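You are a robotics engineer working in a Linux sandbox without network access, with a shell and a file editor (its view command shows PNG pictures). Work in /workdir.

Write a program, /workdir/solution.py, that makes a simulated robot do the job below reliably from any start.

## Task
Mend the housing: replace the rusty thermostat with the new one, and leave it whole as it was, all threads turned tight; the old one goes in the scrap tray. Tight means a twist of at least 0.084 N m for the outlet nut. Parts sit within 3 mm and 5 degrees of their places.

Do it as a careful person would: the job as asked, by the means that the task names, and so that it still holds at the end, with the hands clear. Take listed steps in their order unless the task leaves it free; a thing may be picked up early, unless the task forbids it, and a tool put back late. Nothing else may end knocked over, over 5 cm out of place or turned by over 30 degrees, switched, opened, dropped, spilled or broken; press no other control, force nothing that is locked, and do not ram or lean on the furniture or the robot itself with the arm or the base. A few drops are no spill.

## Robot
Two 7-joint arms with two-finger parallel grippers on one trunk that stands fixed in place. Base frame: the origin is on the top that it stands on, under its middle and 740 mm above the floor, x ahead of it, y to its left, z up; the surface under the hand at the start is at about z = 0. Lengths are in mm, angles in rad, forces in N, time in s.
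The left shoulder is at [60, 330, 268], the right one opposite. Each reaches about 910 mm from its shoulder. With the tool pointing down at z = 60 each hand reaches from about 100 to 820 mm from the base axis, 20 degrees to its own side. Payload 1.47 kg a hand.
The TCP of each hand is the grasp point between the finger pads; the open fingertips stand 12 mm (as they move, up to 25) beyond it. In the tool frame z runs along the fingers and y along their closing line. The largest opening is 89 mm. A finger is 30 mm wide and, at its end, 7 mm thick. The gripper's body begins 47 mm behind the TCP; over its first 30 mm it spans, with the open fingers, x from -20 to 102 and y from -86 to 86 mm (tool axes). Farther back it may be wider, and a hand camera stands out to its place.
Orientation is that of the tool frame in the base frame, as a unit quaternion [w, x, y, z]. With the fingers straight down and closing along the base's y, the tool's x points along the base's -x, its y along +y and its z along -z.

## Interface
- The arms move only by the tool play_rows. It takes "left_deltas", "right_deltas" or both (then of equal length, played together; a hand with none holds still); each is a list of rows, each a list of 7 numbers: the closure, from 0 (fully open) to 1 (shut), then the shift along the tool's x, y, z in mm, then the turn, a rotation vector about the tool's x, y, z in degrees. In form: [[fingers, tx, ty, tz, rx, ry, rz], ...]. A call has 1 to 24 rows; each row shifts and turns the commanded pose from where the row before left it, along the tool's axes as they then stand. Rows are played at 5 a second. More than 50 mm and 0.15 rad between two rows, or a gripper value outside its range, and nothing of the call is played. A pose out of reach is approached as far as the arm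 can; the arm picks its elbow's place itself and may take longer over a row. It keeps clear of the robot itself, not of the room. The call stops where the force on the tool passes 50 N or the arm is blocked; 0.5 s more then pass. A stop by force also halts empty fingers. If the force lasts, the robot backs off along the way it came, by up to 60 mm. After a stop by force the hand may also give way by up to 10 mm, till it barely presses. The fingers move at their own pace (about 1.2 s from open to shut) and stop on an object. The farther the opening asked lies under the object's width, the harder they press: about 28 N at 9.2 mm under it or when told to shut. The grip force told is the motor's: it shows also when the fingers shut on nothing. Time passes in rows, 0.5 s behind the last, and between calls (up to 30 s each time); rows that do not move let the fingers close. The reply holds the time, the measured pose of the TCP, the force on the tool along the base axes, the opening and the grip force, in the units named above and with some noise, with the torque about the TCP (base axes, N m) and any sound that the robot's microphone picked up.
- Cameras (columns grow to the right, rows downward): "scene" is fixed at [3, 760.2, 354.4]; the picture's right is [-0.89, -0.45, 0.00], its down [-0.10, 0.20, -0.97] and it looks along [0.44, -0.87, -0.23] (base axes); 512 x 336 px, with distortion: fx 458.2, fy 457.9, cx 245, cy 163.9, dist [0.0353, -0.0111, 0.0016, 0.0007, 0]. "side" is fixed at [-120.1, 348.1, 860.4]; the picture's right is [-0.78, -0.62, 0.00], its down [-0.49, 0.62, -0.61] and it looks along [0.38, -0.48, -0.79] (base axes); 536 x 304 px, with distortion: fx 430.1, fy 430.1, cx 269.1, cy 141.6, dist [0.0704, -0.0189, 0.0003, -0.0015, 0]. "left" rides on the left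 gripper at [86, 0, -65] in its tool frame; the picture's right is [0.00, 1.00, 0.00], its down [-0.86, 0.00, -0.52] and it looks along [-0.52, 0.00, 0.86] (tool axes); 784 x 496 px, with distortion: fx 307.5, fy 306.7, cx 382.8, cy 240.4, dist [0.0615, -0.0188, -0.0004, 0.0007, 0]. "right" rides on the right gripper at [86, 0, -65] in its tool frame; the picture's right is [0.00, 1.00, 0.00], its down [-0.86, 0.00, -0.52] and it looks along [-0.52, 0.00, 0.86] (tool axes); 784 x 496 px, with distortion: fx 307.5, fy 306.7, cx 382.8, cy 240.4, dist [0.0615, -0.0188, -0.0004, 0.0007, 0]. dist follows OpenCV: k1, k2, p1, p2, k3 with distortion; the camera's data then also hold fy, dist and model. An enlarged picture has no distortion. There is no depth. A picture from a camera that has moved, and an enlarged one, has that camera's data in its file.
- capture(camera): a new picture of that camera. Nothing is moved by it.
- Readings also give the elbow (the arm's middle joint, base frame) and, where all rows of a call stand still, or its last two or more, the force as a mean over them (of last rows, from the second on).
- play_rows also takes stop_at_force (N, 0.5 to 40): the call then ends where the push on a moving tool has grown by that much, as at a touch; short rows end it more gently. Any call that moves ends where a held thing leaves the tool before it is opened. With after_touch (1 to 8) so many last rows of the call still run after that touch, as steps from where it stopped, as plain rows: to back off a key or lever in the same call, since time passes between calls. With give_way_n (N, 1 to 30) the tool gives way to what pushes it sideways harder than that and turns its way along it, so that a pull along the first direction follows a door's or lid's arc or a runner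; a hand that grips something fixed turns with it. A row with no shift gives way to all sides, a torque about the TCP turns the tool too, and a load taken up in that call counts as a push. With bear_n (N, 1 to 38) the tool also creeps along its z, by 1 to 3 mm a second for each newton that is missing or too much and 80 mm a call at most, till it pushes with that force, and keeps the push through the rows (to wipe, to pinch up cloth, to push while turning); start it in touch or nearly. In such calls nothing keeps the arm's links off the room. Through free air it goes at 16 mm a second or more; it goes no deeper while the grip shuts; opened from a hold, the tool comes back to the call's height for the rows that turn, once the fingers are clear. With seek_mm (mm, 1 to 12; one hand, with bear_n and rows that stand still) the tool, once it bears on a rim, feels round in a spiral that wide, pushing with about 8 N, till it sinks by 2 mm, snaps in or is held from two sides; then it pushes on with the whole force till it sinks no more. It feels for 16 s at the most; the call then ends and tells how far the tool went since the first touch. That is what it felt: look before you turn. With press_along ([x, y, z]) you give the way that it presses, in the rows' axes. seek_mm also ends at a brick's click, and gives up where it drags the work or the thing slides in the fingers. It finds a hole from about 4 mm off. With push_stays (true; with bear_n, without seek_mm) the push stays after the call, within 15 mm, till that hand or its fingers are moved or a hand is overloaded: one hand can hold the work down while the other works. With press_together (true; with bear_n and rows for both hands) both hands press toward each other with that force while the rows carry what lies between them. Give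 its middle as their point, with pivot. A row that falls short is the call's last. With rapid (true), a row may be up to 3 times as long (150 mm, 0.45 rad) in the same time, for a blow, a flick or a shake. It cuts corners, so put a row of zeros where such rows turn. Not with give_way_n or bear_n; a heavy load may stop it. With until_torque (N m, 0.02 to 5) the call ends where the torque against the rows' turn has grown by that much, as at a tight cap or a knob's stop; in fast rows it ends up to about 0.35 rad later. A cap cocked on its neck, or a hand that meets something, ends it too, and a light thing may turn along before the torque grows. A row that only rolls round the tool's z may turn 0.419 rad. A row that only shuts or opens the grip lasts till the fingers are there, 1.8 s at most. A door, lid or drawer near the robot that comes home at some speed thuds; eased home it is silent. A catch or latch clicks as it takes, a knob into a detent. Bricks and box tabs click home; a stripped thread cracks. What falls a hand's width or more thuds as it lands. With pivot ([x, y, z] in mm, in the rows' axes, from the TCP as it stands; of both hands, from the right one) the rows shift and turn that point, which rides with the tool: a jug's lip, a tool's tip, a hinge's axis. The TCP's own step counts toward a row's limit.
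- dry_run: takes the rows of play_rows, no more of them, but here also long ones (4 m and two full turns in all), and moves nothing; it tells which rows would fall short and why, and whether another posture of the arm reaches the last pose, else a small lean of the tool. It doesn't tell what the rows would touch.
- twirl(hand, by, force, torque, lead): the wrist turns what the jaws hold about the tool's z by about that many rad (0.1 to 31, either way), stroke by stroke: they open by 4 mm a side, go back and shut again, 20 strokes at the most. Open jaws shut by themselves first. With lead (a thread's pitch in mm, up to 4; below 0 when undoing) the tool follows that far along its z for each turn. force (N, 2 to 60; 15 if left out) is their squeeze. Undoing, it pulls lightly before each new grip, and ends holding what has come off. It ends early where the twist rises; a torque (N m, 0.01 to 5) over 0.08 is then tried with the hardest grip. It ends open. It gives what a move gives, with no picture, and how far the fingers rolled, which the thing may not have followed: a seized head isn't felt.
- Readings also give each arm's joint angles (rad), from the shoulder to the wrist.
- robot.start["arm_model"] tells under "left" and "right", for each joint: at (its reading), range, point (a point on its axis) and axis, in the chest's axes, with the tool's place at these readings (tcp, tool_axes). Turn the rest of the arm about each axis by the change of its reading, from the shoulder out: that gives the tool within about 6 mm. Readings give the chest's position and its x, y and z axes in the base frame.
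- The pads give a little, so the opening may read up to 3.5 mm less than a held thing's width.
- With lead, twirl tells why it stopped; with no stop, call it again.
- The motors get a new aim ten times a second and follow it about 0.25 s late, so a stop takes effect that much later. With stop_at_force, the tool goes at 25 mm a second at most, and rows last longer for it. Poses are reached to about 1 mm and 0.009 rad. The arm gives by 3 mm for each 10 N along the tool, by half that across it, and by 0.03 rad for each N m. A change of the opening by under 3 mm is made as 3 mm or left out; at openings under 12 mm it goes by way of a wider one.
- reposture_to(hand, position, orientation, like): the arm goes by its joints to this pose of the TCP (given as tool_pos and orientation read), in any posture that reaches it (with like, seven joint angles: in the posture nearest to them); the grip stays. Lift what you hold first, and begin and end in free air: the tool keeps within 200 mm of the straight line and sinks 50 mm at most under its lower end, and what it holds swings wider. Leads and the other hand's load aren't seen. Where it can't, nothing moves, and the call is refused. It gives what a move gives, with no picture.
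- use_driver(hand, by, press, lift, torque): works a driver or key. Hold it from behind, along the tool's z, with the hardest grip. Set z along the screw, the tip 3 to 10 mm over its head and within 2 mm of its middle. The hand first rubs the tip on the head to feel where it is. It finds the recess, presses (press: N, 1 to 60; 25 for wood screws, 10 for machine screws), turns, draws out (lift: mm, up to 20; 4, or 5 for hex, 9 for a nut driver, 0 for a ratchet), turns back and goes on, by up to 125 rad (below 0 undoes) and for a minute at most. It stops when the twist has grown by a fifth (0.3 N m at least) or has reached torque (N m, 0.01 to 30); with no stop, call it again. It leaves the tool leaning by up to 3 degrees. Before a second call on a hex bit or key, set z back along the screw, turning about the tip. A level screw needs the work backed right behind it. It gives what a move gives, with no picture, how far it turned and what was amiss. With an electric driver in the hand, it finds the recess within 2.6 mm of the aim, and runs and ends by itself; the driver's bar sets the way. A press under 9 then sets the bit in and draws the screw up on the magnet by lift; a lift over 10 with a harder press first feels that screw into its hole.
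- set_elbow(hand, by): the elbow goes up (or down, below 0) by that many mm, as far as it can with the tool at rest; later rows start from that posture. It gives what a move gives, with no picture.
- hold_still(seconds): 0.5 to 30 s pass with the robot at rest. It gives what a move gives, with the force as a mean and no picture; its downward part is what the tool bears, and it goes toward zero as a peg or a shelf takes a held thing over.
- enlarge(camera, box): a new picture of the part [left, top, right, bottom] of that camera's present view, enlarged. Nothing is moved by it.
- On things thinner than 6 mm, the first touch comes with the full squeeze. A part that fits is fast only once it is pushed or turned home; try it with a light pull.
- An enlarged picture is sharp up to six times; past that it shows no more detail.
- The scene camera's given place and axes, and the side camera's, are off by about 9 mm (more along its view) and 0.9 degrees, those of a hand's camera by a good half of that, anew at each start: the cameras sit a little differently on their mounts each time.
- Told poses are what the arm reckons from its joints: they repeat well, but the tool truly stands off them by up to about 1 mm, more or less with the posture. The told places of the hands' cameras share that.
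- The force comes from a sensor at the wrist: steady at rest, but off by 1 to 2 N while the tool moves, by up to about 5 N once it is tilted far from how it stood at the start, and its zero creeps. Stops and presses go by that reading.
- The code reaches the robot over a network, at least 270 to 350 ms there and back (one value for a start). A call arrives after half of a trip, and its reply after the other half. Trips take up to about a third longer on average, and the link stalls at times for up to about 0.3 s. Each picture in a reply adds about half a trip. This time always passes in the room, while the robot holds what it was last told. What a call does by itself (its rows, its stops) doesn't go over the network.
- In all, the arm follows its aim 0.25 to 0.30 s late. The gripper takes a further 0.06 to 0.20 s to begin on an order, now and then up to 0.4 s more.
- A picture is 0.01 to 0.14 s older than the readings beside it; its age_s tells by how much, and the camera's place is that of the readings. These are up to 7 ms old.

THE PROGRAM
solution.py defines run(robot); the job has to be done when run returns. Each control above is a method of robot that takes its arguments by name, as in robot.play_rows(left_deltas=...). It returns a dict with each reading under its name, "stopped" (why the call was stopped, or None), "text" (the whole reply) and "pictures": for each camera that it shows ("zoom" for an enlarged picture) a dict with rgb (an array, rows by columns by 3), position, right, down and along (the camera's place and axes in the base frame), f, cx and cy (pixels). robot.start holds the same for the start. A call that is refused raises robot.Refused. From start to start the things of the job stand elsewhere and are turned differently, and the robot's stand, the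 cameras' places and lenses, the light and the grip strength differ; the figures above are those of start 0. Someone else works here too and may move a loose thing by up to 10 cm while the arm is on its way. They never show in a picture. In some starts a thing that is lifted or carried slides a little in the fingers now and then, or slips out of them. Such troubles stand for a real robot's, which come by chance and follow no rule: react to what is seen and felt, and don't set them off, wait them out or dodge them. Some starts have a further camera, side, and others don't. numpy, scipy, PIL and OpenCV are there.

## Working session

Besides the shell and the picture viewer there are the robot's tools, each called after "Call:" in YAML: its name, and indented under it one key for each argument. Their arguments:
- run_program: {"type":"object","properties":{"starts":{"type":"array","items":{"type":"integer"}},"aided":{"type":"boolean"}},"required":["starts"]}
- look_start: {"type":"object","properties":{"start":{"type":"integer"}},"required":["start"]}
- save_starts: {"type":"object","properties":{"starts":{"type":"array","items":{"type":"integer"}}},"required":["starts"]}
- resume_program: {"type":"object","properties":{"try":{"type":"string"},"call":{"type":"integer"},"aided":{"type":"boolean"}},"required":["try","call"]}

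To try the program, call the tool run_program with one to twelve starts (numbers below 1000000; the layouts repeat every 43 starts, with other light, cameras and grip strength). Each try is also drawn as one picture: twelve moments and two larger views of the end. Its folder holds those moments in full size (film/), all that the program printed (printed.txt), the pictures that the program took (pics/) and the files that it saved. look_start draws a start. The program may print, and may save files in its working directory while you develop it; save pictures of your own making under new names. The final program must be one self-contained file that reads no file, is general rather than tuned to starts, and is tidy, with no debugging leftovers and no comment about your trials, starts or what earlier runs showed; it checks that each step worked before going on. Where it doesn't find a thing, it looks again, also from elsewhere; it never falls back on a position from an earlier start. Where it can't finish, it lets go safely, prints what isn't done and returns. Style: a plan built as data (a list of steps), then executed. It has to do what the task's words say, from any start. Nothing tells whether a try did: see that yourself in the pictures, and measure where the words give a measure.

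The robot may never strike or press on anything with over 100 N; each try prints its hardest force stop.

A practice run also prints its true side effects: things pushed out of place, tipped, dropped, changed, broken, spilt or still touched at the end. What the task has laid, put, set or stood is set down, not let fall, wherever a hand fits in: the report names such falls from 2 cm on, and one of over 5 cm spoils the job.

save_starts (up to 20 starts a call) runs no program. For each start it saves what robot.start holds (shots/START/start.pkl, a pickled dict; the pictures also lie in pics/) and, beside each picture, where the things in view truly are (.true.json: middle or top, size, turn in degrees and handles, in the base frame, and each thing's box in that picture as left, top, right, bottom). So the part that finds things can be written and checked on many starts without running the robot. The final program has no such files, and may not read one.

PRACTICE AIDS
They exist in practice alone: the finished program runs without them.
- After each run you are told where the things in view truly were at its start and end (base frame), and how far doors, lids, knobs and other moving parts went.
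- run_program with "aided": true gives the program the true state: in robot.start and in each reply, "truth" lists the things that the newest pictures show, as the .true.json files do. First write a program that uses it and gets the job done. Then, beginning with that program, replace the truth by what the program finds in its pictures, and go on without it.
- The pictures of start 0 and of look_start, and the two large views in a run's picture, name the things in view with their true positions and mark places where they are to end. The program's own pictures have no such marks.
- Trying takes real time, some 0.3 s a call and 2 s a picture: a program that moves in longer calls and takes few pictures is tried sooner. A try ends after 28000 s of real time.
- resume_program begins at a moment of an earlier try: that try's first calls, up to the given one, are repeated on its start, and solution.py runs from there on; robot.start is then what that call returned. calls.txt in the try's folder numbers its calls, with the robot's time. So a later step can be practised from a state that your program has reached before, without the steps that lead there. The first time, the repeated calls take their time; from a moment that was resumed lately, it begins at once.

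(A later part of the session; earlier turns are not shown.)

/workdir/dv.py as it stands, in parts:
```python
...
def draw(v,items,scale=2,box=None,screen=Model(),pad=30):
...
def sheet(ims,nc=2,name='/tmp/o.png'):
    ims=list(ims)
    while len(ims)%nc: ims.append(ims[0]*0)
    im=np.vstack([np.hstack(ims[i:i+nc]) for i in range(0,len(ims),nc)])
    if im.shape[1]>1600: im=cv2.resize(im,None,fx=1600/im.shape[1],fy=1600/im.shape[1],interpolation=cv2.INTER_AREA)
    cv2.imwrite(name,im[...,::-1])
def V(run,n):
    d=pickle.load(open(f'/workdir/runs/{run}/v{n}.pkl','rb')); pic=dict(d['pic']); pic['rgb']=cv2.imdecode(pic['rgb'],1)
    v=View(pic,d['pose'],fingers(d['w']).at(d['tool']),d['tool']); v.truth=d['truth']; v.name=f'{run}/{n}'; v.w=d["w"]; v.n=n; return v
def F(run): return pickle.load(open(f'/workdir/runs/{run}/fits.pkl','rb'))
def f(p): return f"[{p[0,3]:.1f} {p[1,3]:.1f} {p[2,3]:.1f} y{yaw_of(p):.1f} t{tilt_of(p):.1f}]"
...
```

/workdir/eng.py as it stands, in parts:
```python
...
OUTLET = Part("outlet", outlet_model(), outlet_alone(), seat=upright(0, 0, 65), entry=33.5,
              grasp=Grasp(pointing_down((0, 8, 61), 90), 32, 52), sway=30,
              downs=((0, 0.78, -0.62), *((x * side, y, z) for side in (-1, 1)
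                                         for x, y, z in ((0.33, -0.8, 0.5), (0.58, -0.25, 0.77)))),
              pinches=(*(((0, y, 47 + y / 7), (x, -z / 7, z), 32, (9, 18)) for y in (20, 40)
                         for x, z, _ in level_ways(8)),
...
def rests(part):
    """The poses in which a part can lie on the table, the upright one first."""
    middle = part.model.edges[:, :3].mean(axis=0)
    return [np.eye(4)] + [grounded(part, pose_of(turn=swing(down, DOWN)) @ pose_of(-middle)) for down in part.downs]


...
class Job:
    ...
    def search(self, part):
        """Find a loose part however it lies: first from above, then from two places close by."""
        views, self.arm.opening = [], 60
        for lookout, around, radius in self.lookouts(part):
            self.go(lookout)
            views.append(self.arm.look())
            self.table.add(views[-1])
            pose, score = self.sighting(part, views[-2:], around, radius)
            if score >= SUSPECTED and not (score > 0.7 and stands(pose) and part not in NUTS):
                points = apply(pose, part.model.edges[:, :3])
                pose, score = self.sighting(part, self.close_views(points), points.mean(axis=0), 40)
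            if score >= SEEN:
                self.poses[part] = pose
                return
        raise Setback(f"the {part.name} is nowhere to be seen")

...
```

```bash
cd /workdir; grep -E "#12[2-5] " runs/036_start55/log.txt | cut -c1-330; grep -E "^setback|turn_over|close_on|set_down|dry" runs/036_start55/log.txt | sed -e 's/told-cmd \[[^]]*\] //' -e 's/ Tz [^ ]*//' | cut -c1-130 | sed -n 22,75p; python3 - <<'E'
from dv import *
ims=[]
for n in (105,117,122):
    v=V('036_start55',n); ims.append(np.pad(v.rgb,((0,0),(0,0),(0,0))))
r=[x for x in F('036_start55') if x[0]==122][-1]
ims.append(draw(V('036_start55',122),[(OUTLET.model,r[2])])[:496])
sheet(ims)
E
```

```text
       #122 look err [ 1.48  0.17 -0.2  -0.15 -0.26  0.12] <new thermostat [340.0, 107.0, 21.0] 100.0 0> <outlet gasket [501.0, 19.0, 64.0] 0.0 0> <water outlet [533.0, -200.0, 26.0] 0.0 141> <outlet nut [605.0, -79.0, 5.0] 165.0 0> <outlet nut [420.0, 156.0, 5.0] -118.0 0> <rusty thermostat [500.0, 30.0, 56.0] 0.0 0> <thermosta
 391.0 #123 r move<close_on<turn_over<stand_up<lay_asi [517.1 -170.6 100.1 y172.8 t133.3] told-cmd [0.45 0.11 0.56] F [-0.5, 0.3, -1.1] Tz 0.02 w 86.4 q3,7 -22 16
 393.9 #124 r feel<close_on<turn_over<stand_up<lay_asi [516.5 -175.3 69.1 y172.8 t133.3] told-cmd [0.24 0.   0.58] F [-0.6, 0.5, -0.5] Tz 0.04 w 86.4 q3,7 -23 14 stopped in row 10 (right hand): the force on the tool changed by as much as was asked; the commanded pose now lies on the row's li
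 395.5 #125 r grip<free_hand<recover<go    [516.5 -175.3 69.1 y172.8 t133.3] told-cmd [ 0.34 -0.1   0.48] F [-0.4, 0.2, -1.3] Tz 0.01 w 88.7 q3,7 -23 14
setback (take off the outlet): the fingers met something on the way to the outlet
       dry 7 every row is in reach
       dry 8 every row is in reach
 532.9 #176 r move<travel<go<turn_over<stand_up<lay_as [513.4 -170.2 153.1 y-6.6 t16.2] F [0.3, 0.6, -0.3] w 86.0 q3,7 -34 -137
 535.8 #177 r feel<travel<go<turn_over<stand_up<lay_as [513.4 -170.3 103.2 y-6.6 t16.2] F [0.3, 0.3, -0.8] w 86.0 q3,7 -33 -138
 537.5 #179 r move<close_on<turn_over<stand_up<lay_asi [513.0 -171.1 96.0 y-6.5 t16.2] F [0.2, 0.6, -0.5] w 86.0 q3,7 -33 -137
 540.5 #180 r feel<close_on<turn_over<stand_up<lay_asi [512.3 -176.4 59.2 y-6.5 t16.2] F [0.3, 0.3, -0.7] w 86.0 q3,7 -31 -138
 542.5 #181 r grip<close_on<turn_over<stand_up<lay_asi [512.3 -176.4 59.2 y-6.5 t16.2] F [0.5, -0.3, -0.3] w 71.7 q3,7 -31 -138
 544.8 #182 r feel<lift<turn_over<stand_up<lay_aside<p [512.4 -176.4 84.2 y-6.5 t16.2] F [-0.1, 0.2, -3.0] w 71.7 q3,7 -32 -138
 549.7 #183 r move<travel<go<set_down<turn_over<stand_ [373.5 -83.6 160.0 y-100.2 t4.4] F [-0.2, 0.2, -2.2] w 71.7 q3,7 -23 -41
 552.4 #184 r feel<travel<go<set_down<turn_over<stand_ [373.5 -83.6 115.8 y-100.2 t4.4] F [-0.1, 0.3, -2.2] w 71.7 q3,7 -23 -43
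 554.3 #186 r move<set_down<turn_over<stand_up<lay_asi [373.8 -83.7 112.8 y-99.8 t4.4] F [0.0, 0.2, -2.4] w 71.7 q3,7 -23 -43
 556.6 #187 r feel<set_down<turn_over<stand_up<lay_asi [373.9 -83.7 84.8 y-99.8 t4.4] F [0.0, 0.4, -2.3] w 71.7 q3,7 -23 -45
 559.4 #188 r feel<set_down<turn_over<stand_up<lay_asi [373.9 -83.7 70.2 y-99.8 t4.4] F [-0.1, 0.6, -2.0] w 71.7 q3,7 -22 -46 stop
 560.9 #189 r grip<back_off<let_go<set_down<turn_over< [373.9 -83.7 70.2 y-99.8 t4.4] F [-0.2, 0.2, -0.5] w 86.4 q3,7 -22 -46
 562.3 #190 r move<back_off<let_go<set_down<turn_over< [376.6 -84.2 115.0 y-99.8 t4.4] F [0.0, 0.4, -0.5] w 86.4 q3,7 -22 -43
       dry 8 every row is in reach
       dry 11 every row is in reach
 604.1 #202 r move<travel<go<turn_over<stand_up<lay_as [381.5 -71.8 158.0 y81.7 t133.3] F [0.1, -1.3, 0.3] w 86.4 q3,7 -23 72
 607.0 #203 r feel<travel<go<turn_over<stand_up<lay_as [381.6 -71.8 108.0 y81.7 t133.3] F [0.1, -1.2, 0.4] w 86.4 q3,7 -24 58
 608.7 #205 r move<close_on<turn_over<stand_up<lay_asi [380.4 -70.9 100.3 y81.8 t133.3] F [0.0, -1.5, 0.4] w 86.4 q3,7 -24 56
 611.6 #206 r feel<close_on<turn_over<stand_up<lay_asi [375.7 -70.2 69.4 y81.8 t133.3] F [0.1, -1.5, 0.4] w 86.4 q3,7 -23 49 stopp
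setback (take off the outlet): the fingers met something on the way to the outlet
       dry 8 every row is in reach
       dry 11 every row is in reach
 650.0 #220 r move<travel<go<turn_over<stand_up<lay_as [381.3 -71.0 158.3 y82.5 t133.4] F [0.2, -1.3, 0.6] w 86.0 q3,7 -35 73
 652.9 #221 r feel<travel<go<turn_over<stand_up<lay_as [381.4 -71.0 108.3 y82.5 t133.4] F [0.2, -1.4, 0.6] w 86.0 q3,7 -37 59
 654.6 #223 r move<close_on<turn_over<stand_up<lay_asi [379.6 -70.3 100.4 y82.5 t133.2] F [0.2, -1.2, 0.6] w 86.0 q3,7 -37 56
 657.6 #224 r feel<close_on<turn_over<stand_up<lay_asi [374.9 -69.7 69.5 y82.5 t133.2] F [0.5, -1.4, 0.3] w 86.0 q3,7 -36 48 stopp
setback (take off the outlet): the fingers met something on the way to the outlet
       dry 6 every row is in reach
       dry 6 every row is in reach
 694.7 #239 r move<travel<go<turn_over<stand_up<lay_as [380.4 -69.5 153.8 y-96.7 t8.6] F [-0.1, -0.1, -0.4] w 86.0 q3,7 -17 -50
 697.6 #240 r feel<travel<go<turn_over<stand_up<lay_as [380.4 -69.5 103.8 y-96.7 t8.6] F [-0.2, 0.3, -0.3] w 86.0 q3,7 -16 -52
 699.6 #242 r move<close_on<turn_over<stand_up<lay_asi [378.5 -69.1 95.8 y-96.7 t8.3] F [-0.2, 0.2, -0.6] w 86.0 q3,7 -16 -52
 702.5 #243 r feel<close_on<turn_over<stand_up<lay_asi [373.4 -68.5 59.1 y-96.7 t8.3] F [-0.2, 0.2, -0.2] w 86.0 q3,7 -14 -53
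 704.6 #244 r grip<close_on<turn_over<stand_up<lay_asi [373.4 -68.5 59.1 y-96.7 t8.3] F [-0.3, -0.1, -0.3] w 71.7 q3,7 -14 -53
 706.9 #245 r feel<lift<turn_over<stand_up<lay_aside<p [373.4 -68.5 84.1 y-96.7 t8.3] F [-0.2, -0.1, -2.4] w 71.7 q3,7 -14 -52
 711.2 #246 r move<travel<go<set_down<turn_over<stand_ [528.7 -147.5 160.0 y-140.0 t0.4] F [0.0, -0.1, -2.3] w 71.7 q3,7 -25 -23
 713.9 #247 r feel<travel<go<set_down<turn_over<stand_ [528.7 -147.6 115.7 y-140.0 t0.4] F [-0.3, -0.2, -2.0] w 71.7 q3,7 -24 -24
 715.8 #249 r move<set_down<turn_over<stand_up<lay_asi [529.8 -146.9 112.4 y-139.9 t2.7] F [-0.1, 0.1, -2.3] w 71.7 q3,7 -24 -24
 718.1 #250 r feel<set_down<turn_over<stand_up<lay_asi [529.7 -146.9 84.5 y-139.9 t2.7] F [-0.1, 0.0, -2.2] w 71.7 q3,7 -23 -25
 721.2 #251 r feel<set_down<turn_over<stand_up<lay_asi [529.8 -146.9 68.6 y-139.9 t2.7] F [-0.2, 0.0, -1.8] w 71.7 q3,7 -22 -26 st
 722.7 #252 r grip<back_off<let_go<set_down<turn_over< [529.8 -146.9 68.6 y-139.9 t2.7] F [-0.2, -0.1, -0.4] w 86.4 q3,7 -22 -26
 724.3 #253 r move<back_off<let_go<set_down<turn_over< [529.5 -146.5 113.5 y-139.9 t2.7] F [-0.1, -0.1, -0.4] w 86.4 q3,7 -23 -24
       dry 6 every row is in reach
       dry 6 every row is in reach
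 751.4 #263 r move<travel<go<turn_over<stand_up<lay_as [537.1 -154.1 153.7 y-139.3 t8.5] F [0.0, -0.3, -0.4] w 86.4 q3,7 -24 -33
 754.3 #264 r feel<travel<go<turn_over<stand_up<lay_as [537.1 -154.1 103.7 y-139.3 t8.5] F [-0.1, -0.2, -0.1] w 86.4 q3,7 -22 -35
 756.0 #266 r move<close_on<turn_over<stand_up<lay_asi [536.1 -153.0 95.9 y-139.3 t8.5] F [-0.4, -0.3, -0.2] w 86.4 q3,7 -22 -36
 758.9 #267 r feel<close_on<turn_over<stand_up<lay_asi [532.7 -149.0 59.2 y-139.3 t8.5] F [-0.3, 0.1, -0.1] w 86.4 q3,7 -20 -37
 761.0 #268 r grip<close_on<turn_over<stand_up<lay_asi [532.7 -149.0 59.2 y-139.3 t8.5] F [-0.3, 0.0, 0.1] w 71.7 q3,7 -20 -37
 763.3 #269 r feel<lift<turn_over<stand_up<lay_aside<p [532.7 -149.0 84.2 y-139.3 t8.5] F [-0.3, -0.3, -2.1] w 71.7 q3,7 -21 -35
 767.4 #270 r move<travel<go<set_down<turn_over<stand_ [390.4 -97.8 160.0 y-160.2 t0.4] F [0.2, 0.1, -2.2] w 71.7 q3,7 -14 17
```

View /tmp/o.png

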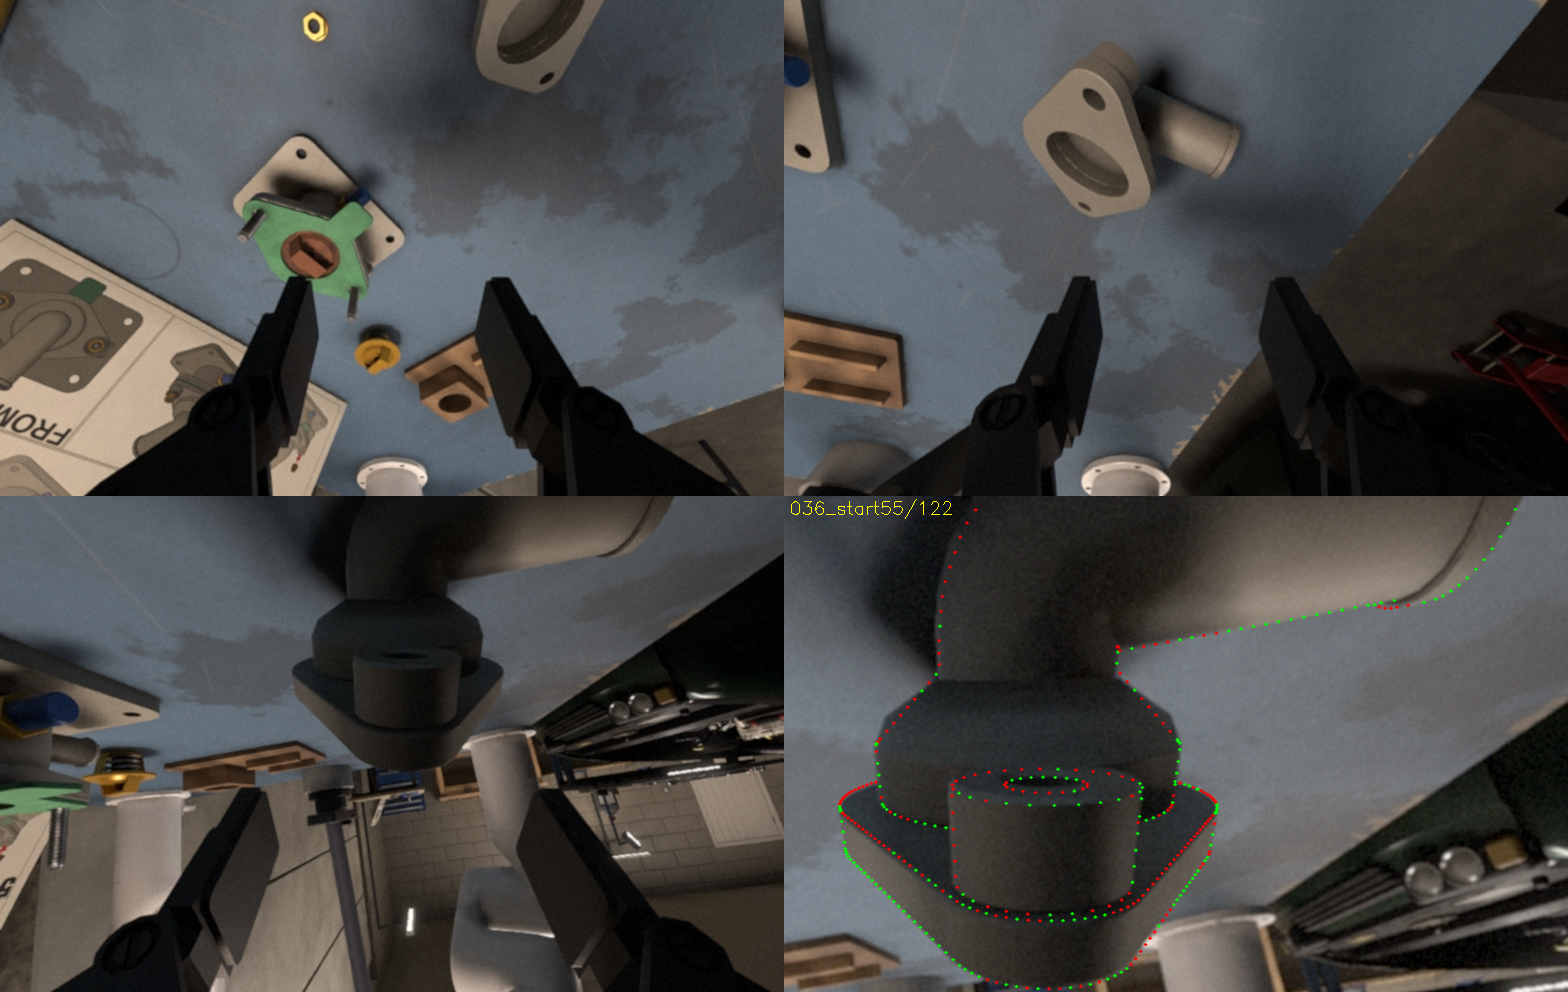

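```bash
cd /workdir; grep -nE "^setback" runs/036_start55/log.txt | cut -c1-120; python3 - <<'E'
from dv import *
import re
L=open('runs/036_start55/log.txt').read().split('\n')
i=[k for k,l in enumerate(L) if 'nowhere' in l][0]
fits=F('036_start55')
out=[]
for l in L[:i]:
    m=re.match(r' +#(\d+) look',l)
    if m:
        n=int(m[1]); fs=[x for x in fits if x[0]==n]
        t=re.search(r'<water outlet ([^>]*)>',l)
        out.append(f"  #{n} {t and t[1]} best {max([(round(x[3],2),f(x[2])) for x in fs],default=None)}")
    elif re.match(r' *[\d.]+ #',l) and ('search' in l or 'close_views' in l): out.append(re.sub(r'<\S+','',l)[:70])
print('\n'.join(out[-36:]))
E
```

```text
1:setback the outlet has slipped out of the fingers
83:setback (take off the outlet): the fingers met something on the way to the outlet
140:setback (take off the outlet): the fingers met something on the way to the outlet
198:setback (take off the outlet): the fingers met something on the way to the outlet
340:setback (take off the outlet): the fingers met something on the way to the outlet
397:setback (take off the outlet): the fingers met something on the way to the outlet
853:setback (take off the outlet): the outlet is nowhere to be seen
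1202:setback (take off the outlet): the outlet is nowhere to be seen
1528:setback (take off the outlet): the outlet is nowhere to be seen
  #292 [369.0, -87.0, 26.0] -152.0 141 best None
 839.8 #293 r move [500.8 29.9 340.0 y-140.8 t0.0] told-cmd [-0.89  0.
  #294 [369.0, -87.0, 26.0] -152.0 141 best (0.33, '[362.8 -95.2 -10.9 y30.9 t17.3]')
 848.5 #295 r move [328.8 -82.5 160.0 y-140.0 t0.0] told-cmd [0.1  0.0
 849.6 #296 r feel [328.8 -82.5 159.3 y-140.0 t0.0] told-cmd [-0.2  -0
  #297 [369.0, -87.0, 26.0] -152.0 141 best (0.23, '[359.2 -101.6 -2.3 y72.5 t11.1]')
 853.8 #298 r feel [373.7 -136.1 159.3 y-140.0 t0.0] told-cmd [ 0.25 -
  #299 [369.0, -87.0, 26.0] -152.0 141 best None
 865.5 #300 r move [500.8 29.9 340.0 y-30.8 t0.0] told-cmd [ 0.16 -0.1
  #301 [369.0, -87.0, 26.0] -152.0 141 best (0.84, '[375.0 -93.3 -1.9 y-20.7 t6.0]')
 876.7 #302 r move [328.8 -88.0 160.0 y-140.0 t0.1] told-cmd [-0.31 -0
 878.9 #303 r feel [328.9 -88.0 126.1 y-140.0 t0.1] told-cmd [-0.38  0
  #304 [369.0, -87.0, 26.0] -152.0 141 best (0.22, '[355.0 -102.4 -0.5 y72.7 t7.6]')
 883.3 #305 r feel [373.9 -141.6 126.1 y-140.0 t0.1] told-cmd [-0.39 -
  #306 [369.0, -87.0, 26.0] -152.0 141 best None
 894.6 #307 r move [346.5 -96.1 340.0 y109.2 t0.0] told-cmd [-0.24  0.
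  #308 [369.0, -87.0, 26.0] -152.0 141 best (0.87, '[375.6 -94.1 -0.2 y-20.8 t6.1]')
 907.8 #309 r move [328.6 -82.8 160.0 y-140.0 t0.0] told-cmd [-0.59  0
 908.9 #310 r feel [328.7 -82.8 156.7 y-140.0 t0.0] told-cmd [-0.46  0
  #311 [369.0, -87.0, 26.0] -152.0 141 best (0.22, '[357.2 -100.7 -3.1 y70.0 t7.7]')
 913.1 #312 r feel [373.7 -136.5 156.7 y-140.0 t0.0] told-cmd [-0.   -
  #313 [369.0, -87.0, 26.0] -152.0 141 best None
 921.8 #314 r move [346.5 -96.2 340.0 y-140.7 t0.0] told-cmd [ 0.54 -0
  #315 [369.0, -87.0, 26.0] -152.0 141 best (0.86, '[375.9 -93.9 -0.2 y-20.9 t6.0]')
 931.1 #316 r move [329.3 -83.5 160.0 y-140.0 t0.0] told-cmd [-0.21  0
 932.1 #317 r feel [329.3 -83.5 158.6 y-140.0 t0.0] told-cmd [-0.11  0
  #318 [369.0, -87.0, 26.0] -152.0 141 best (0.21, '[366.7 -92.4 -6.3 y-102.5 t16.9]')
 936.4 #319 r feel [374.3 -137.1 158.5 y-140.0 t0.0] told-cmd [-0.41 -
  #320 [369.0, -87.0, 26.0] -152.0 141 best None
 947.0 #321 r move [346.5 -96.1 340.0 y-30.7 t0.0] told-cmd [0.5  0.13
  #323 [369.0, -87.0, 26.0] -152.0 141 best None
 958.8 #324 r move [329.7 -83.5 160.0 y-140.0 t0.0] told-cmd [-0.28  0
 959.8 #325 r feel [329.7 -83.5 158.5 y-140.0 t0.0] told-cmd [-0.38  0
  #326 [369.0, -87.0, 26.0] -152.0 141 best (0.21, '[365.3 -97.0 -5.9 y32.9 t14.3]')
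 964.1 #327 r feel [374.6 -137.0 158.5 y-140.0 t0.0] told-cmd [-0.17  
  #328 [369.0, -87.0, 26.0] -152.0 141 best None
```

```bash
cd /workdir; python3 - <<'E'
from dv import *
fits=F('036_start55')
vs=[V('036_start55',n) for n in (301,304,306)]
p=max([x for x in fits if x[0]==301],key=lambda x:x[3])[2]
R=rests(OUTLET)
for r in R: print(f(r))
for x in fits:
    if x[0]==304: print(f(x[2]),round(x[3],2),f(x[4]))
ims=[draw(v,[(OUTLET.model,p@R[3])],box=[0,0,784,496])[:496] for v in vs[:3]]
m=vs[1].rgb.copy(); m[vs[1].colours['metal']]=(255,0,0); m[vs[1].colours['table']]=(0,0,255)
sheet(ims+[m])
E
```

```text
[0.0 0.0 0.0 y-0.0 t0.0]
[-0.0 -31.0 28.1 y-0.0 t51.5]
[16.0 27.8 35.1 y118.1 t120.0]
[25.0 -0.1 50.4 y41.7 t140.6]
[-16.0 27.8 35.1 y-118.1 t120.0]
[-25.0 -0.1 50.4 y-41.7 t140.6]
[349.3 -101.6 5.6 y-86.6 t5.1] 0.14 [347.9 -102.1 3.7 y-85.4 t4.0]
[389.2 -112.8 3.7 y31.1 t2.8] 0.1 [388.1 -113.9 5.3 y28.4 t1.9]
[377.5 -74.6 1.6 y153.8 t11.8] 0.11 [377.5 -76.6 1.7 y151.7 t11.6]
[368.1 -93.0 -4.5 y36.5 t10.9] 0.15 [367.1 -94.1 -1.8 y32.6 t11.1]
[386.7 -94.4 4.3 y-78.2 t12.0] 0.07 [388.3 -93.2 3.8 y-76.0 t7.5]
[375.8 -117.9 -3.1 y133.3 t7.9] 0.09 [376.2 -117.4 -3.6 y137.5 t10.3]
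[371.6 -105.0 -7.7 y-128.2 t11.3] 0.14 [370.9 -104.8 -7.0 y-133.2 t10.9]
[393.6 -88.6 -6.1 y147.2 t5.2] 0.15 [395.3 -89.4 -4.7 y146.0 t8.9]
[353.7 -103.2 1.4 y-171.0 t25.3] 0.08 [353.8 -102.8 2.1 y-167.5 t19.1]
[374.3 -99.5 5.5 y89.7 t4.0] 0.12 [374.3 -99.9 3.3 y88.0 t3.2]
[400.5 -101.1 -0.1 y119.4 t4.7] 0.06 [398.7 -100.7 -1.0 y115.8 t4.1]
[400.3 -67.1 1.2 y154.3 t11.6] 0.08 [400.6 -67.4 1.0 y152.2 t10.4]
[372.5 -84.5 4.0 y62.8 t11.8] 0.09 [373.5 -85.7 2.4 y66.3 t7.9]
[390.0 -105.3 -3.5 y155.2 t16.5] 0.1 [389.8 -107.7 -3.5 y152.9 t15.3]
[395.0 -83.8 1.0 y104.0 t6.5] 0.12 [394.8 -83.3 0.5 y107.2 t10.1]
[366.9 -99.8 -5.8 y114.4 t7.4] 0.14 [366.7 -100.5 -5.9 y112.5 t6.5]
[355.0 -102.4 -0.5 y72.7 t7.6] 0.22 [354.5 -102.6 0.3 y69.4 t5.7]
[407.6 -112.4 1.8 y-112.8 t7.5] 0.08 [407.1 -113.2 -0.7 y-108.6 t7.8]
```

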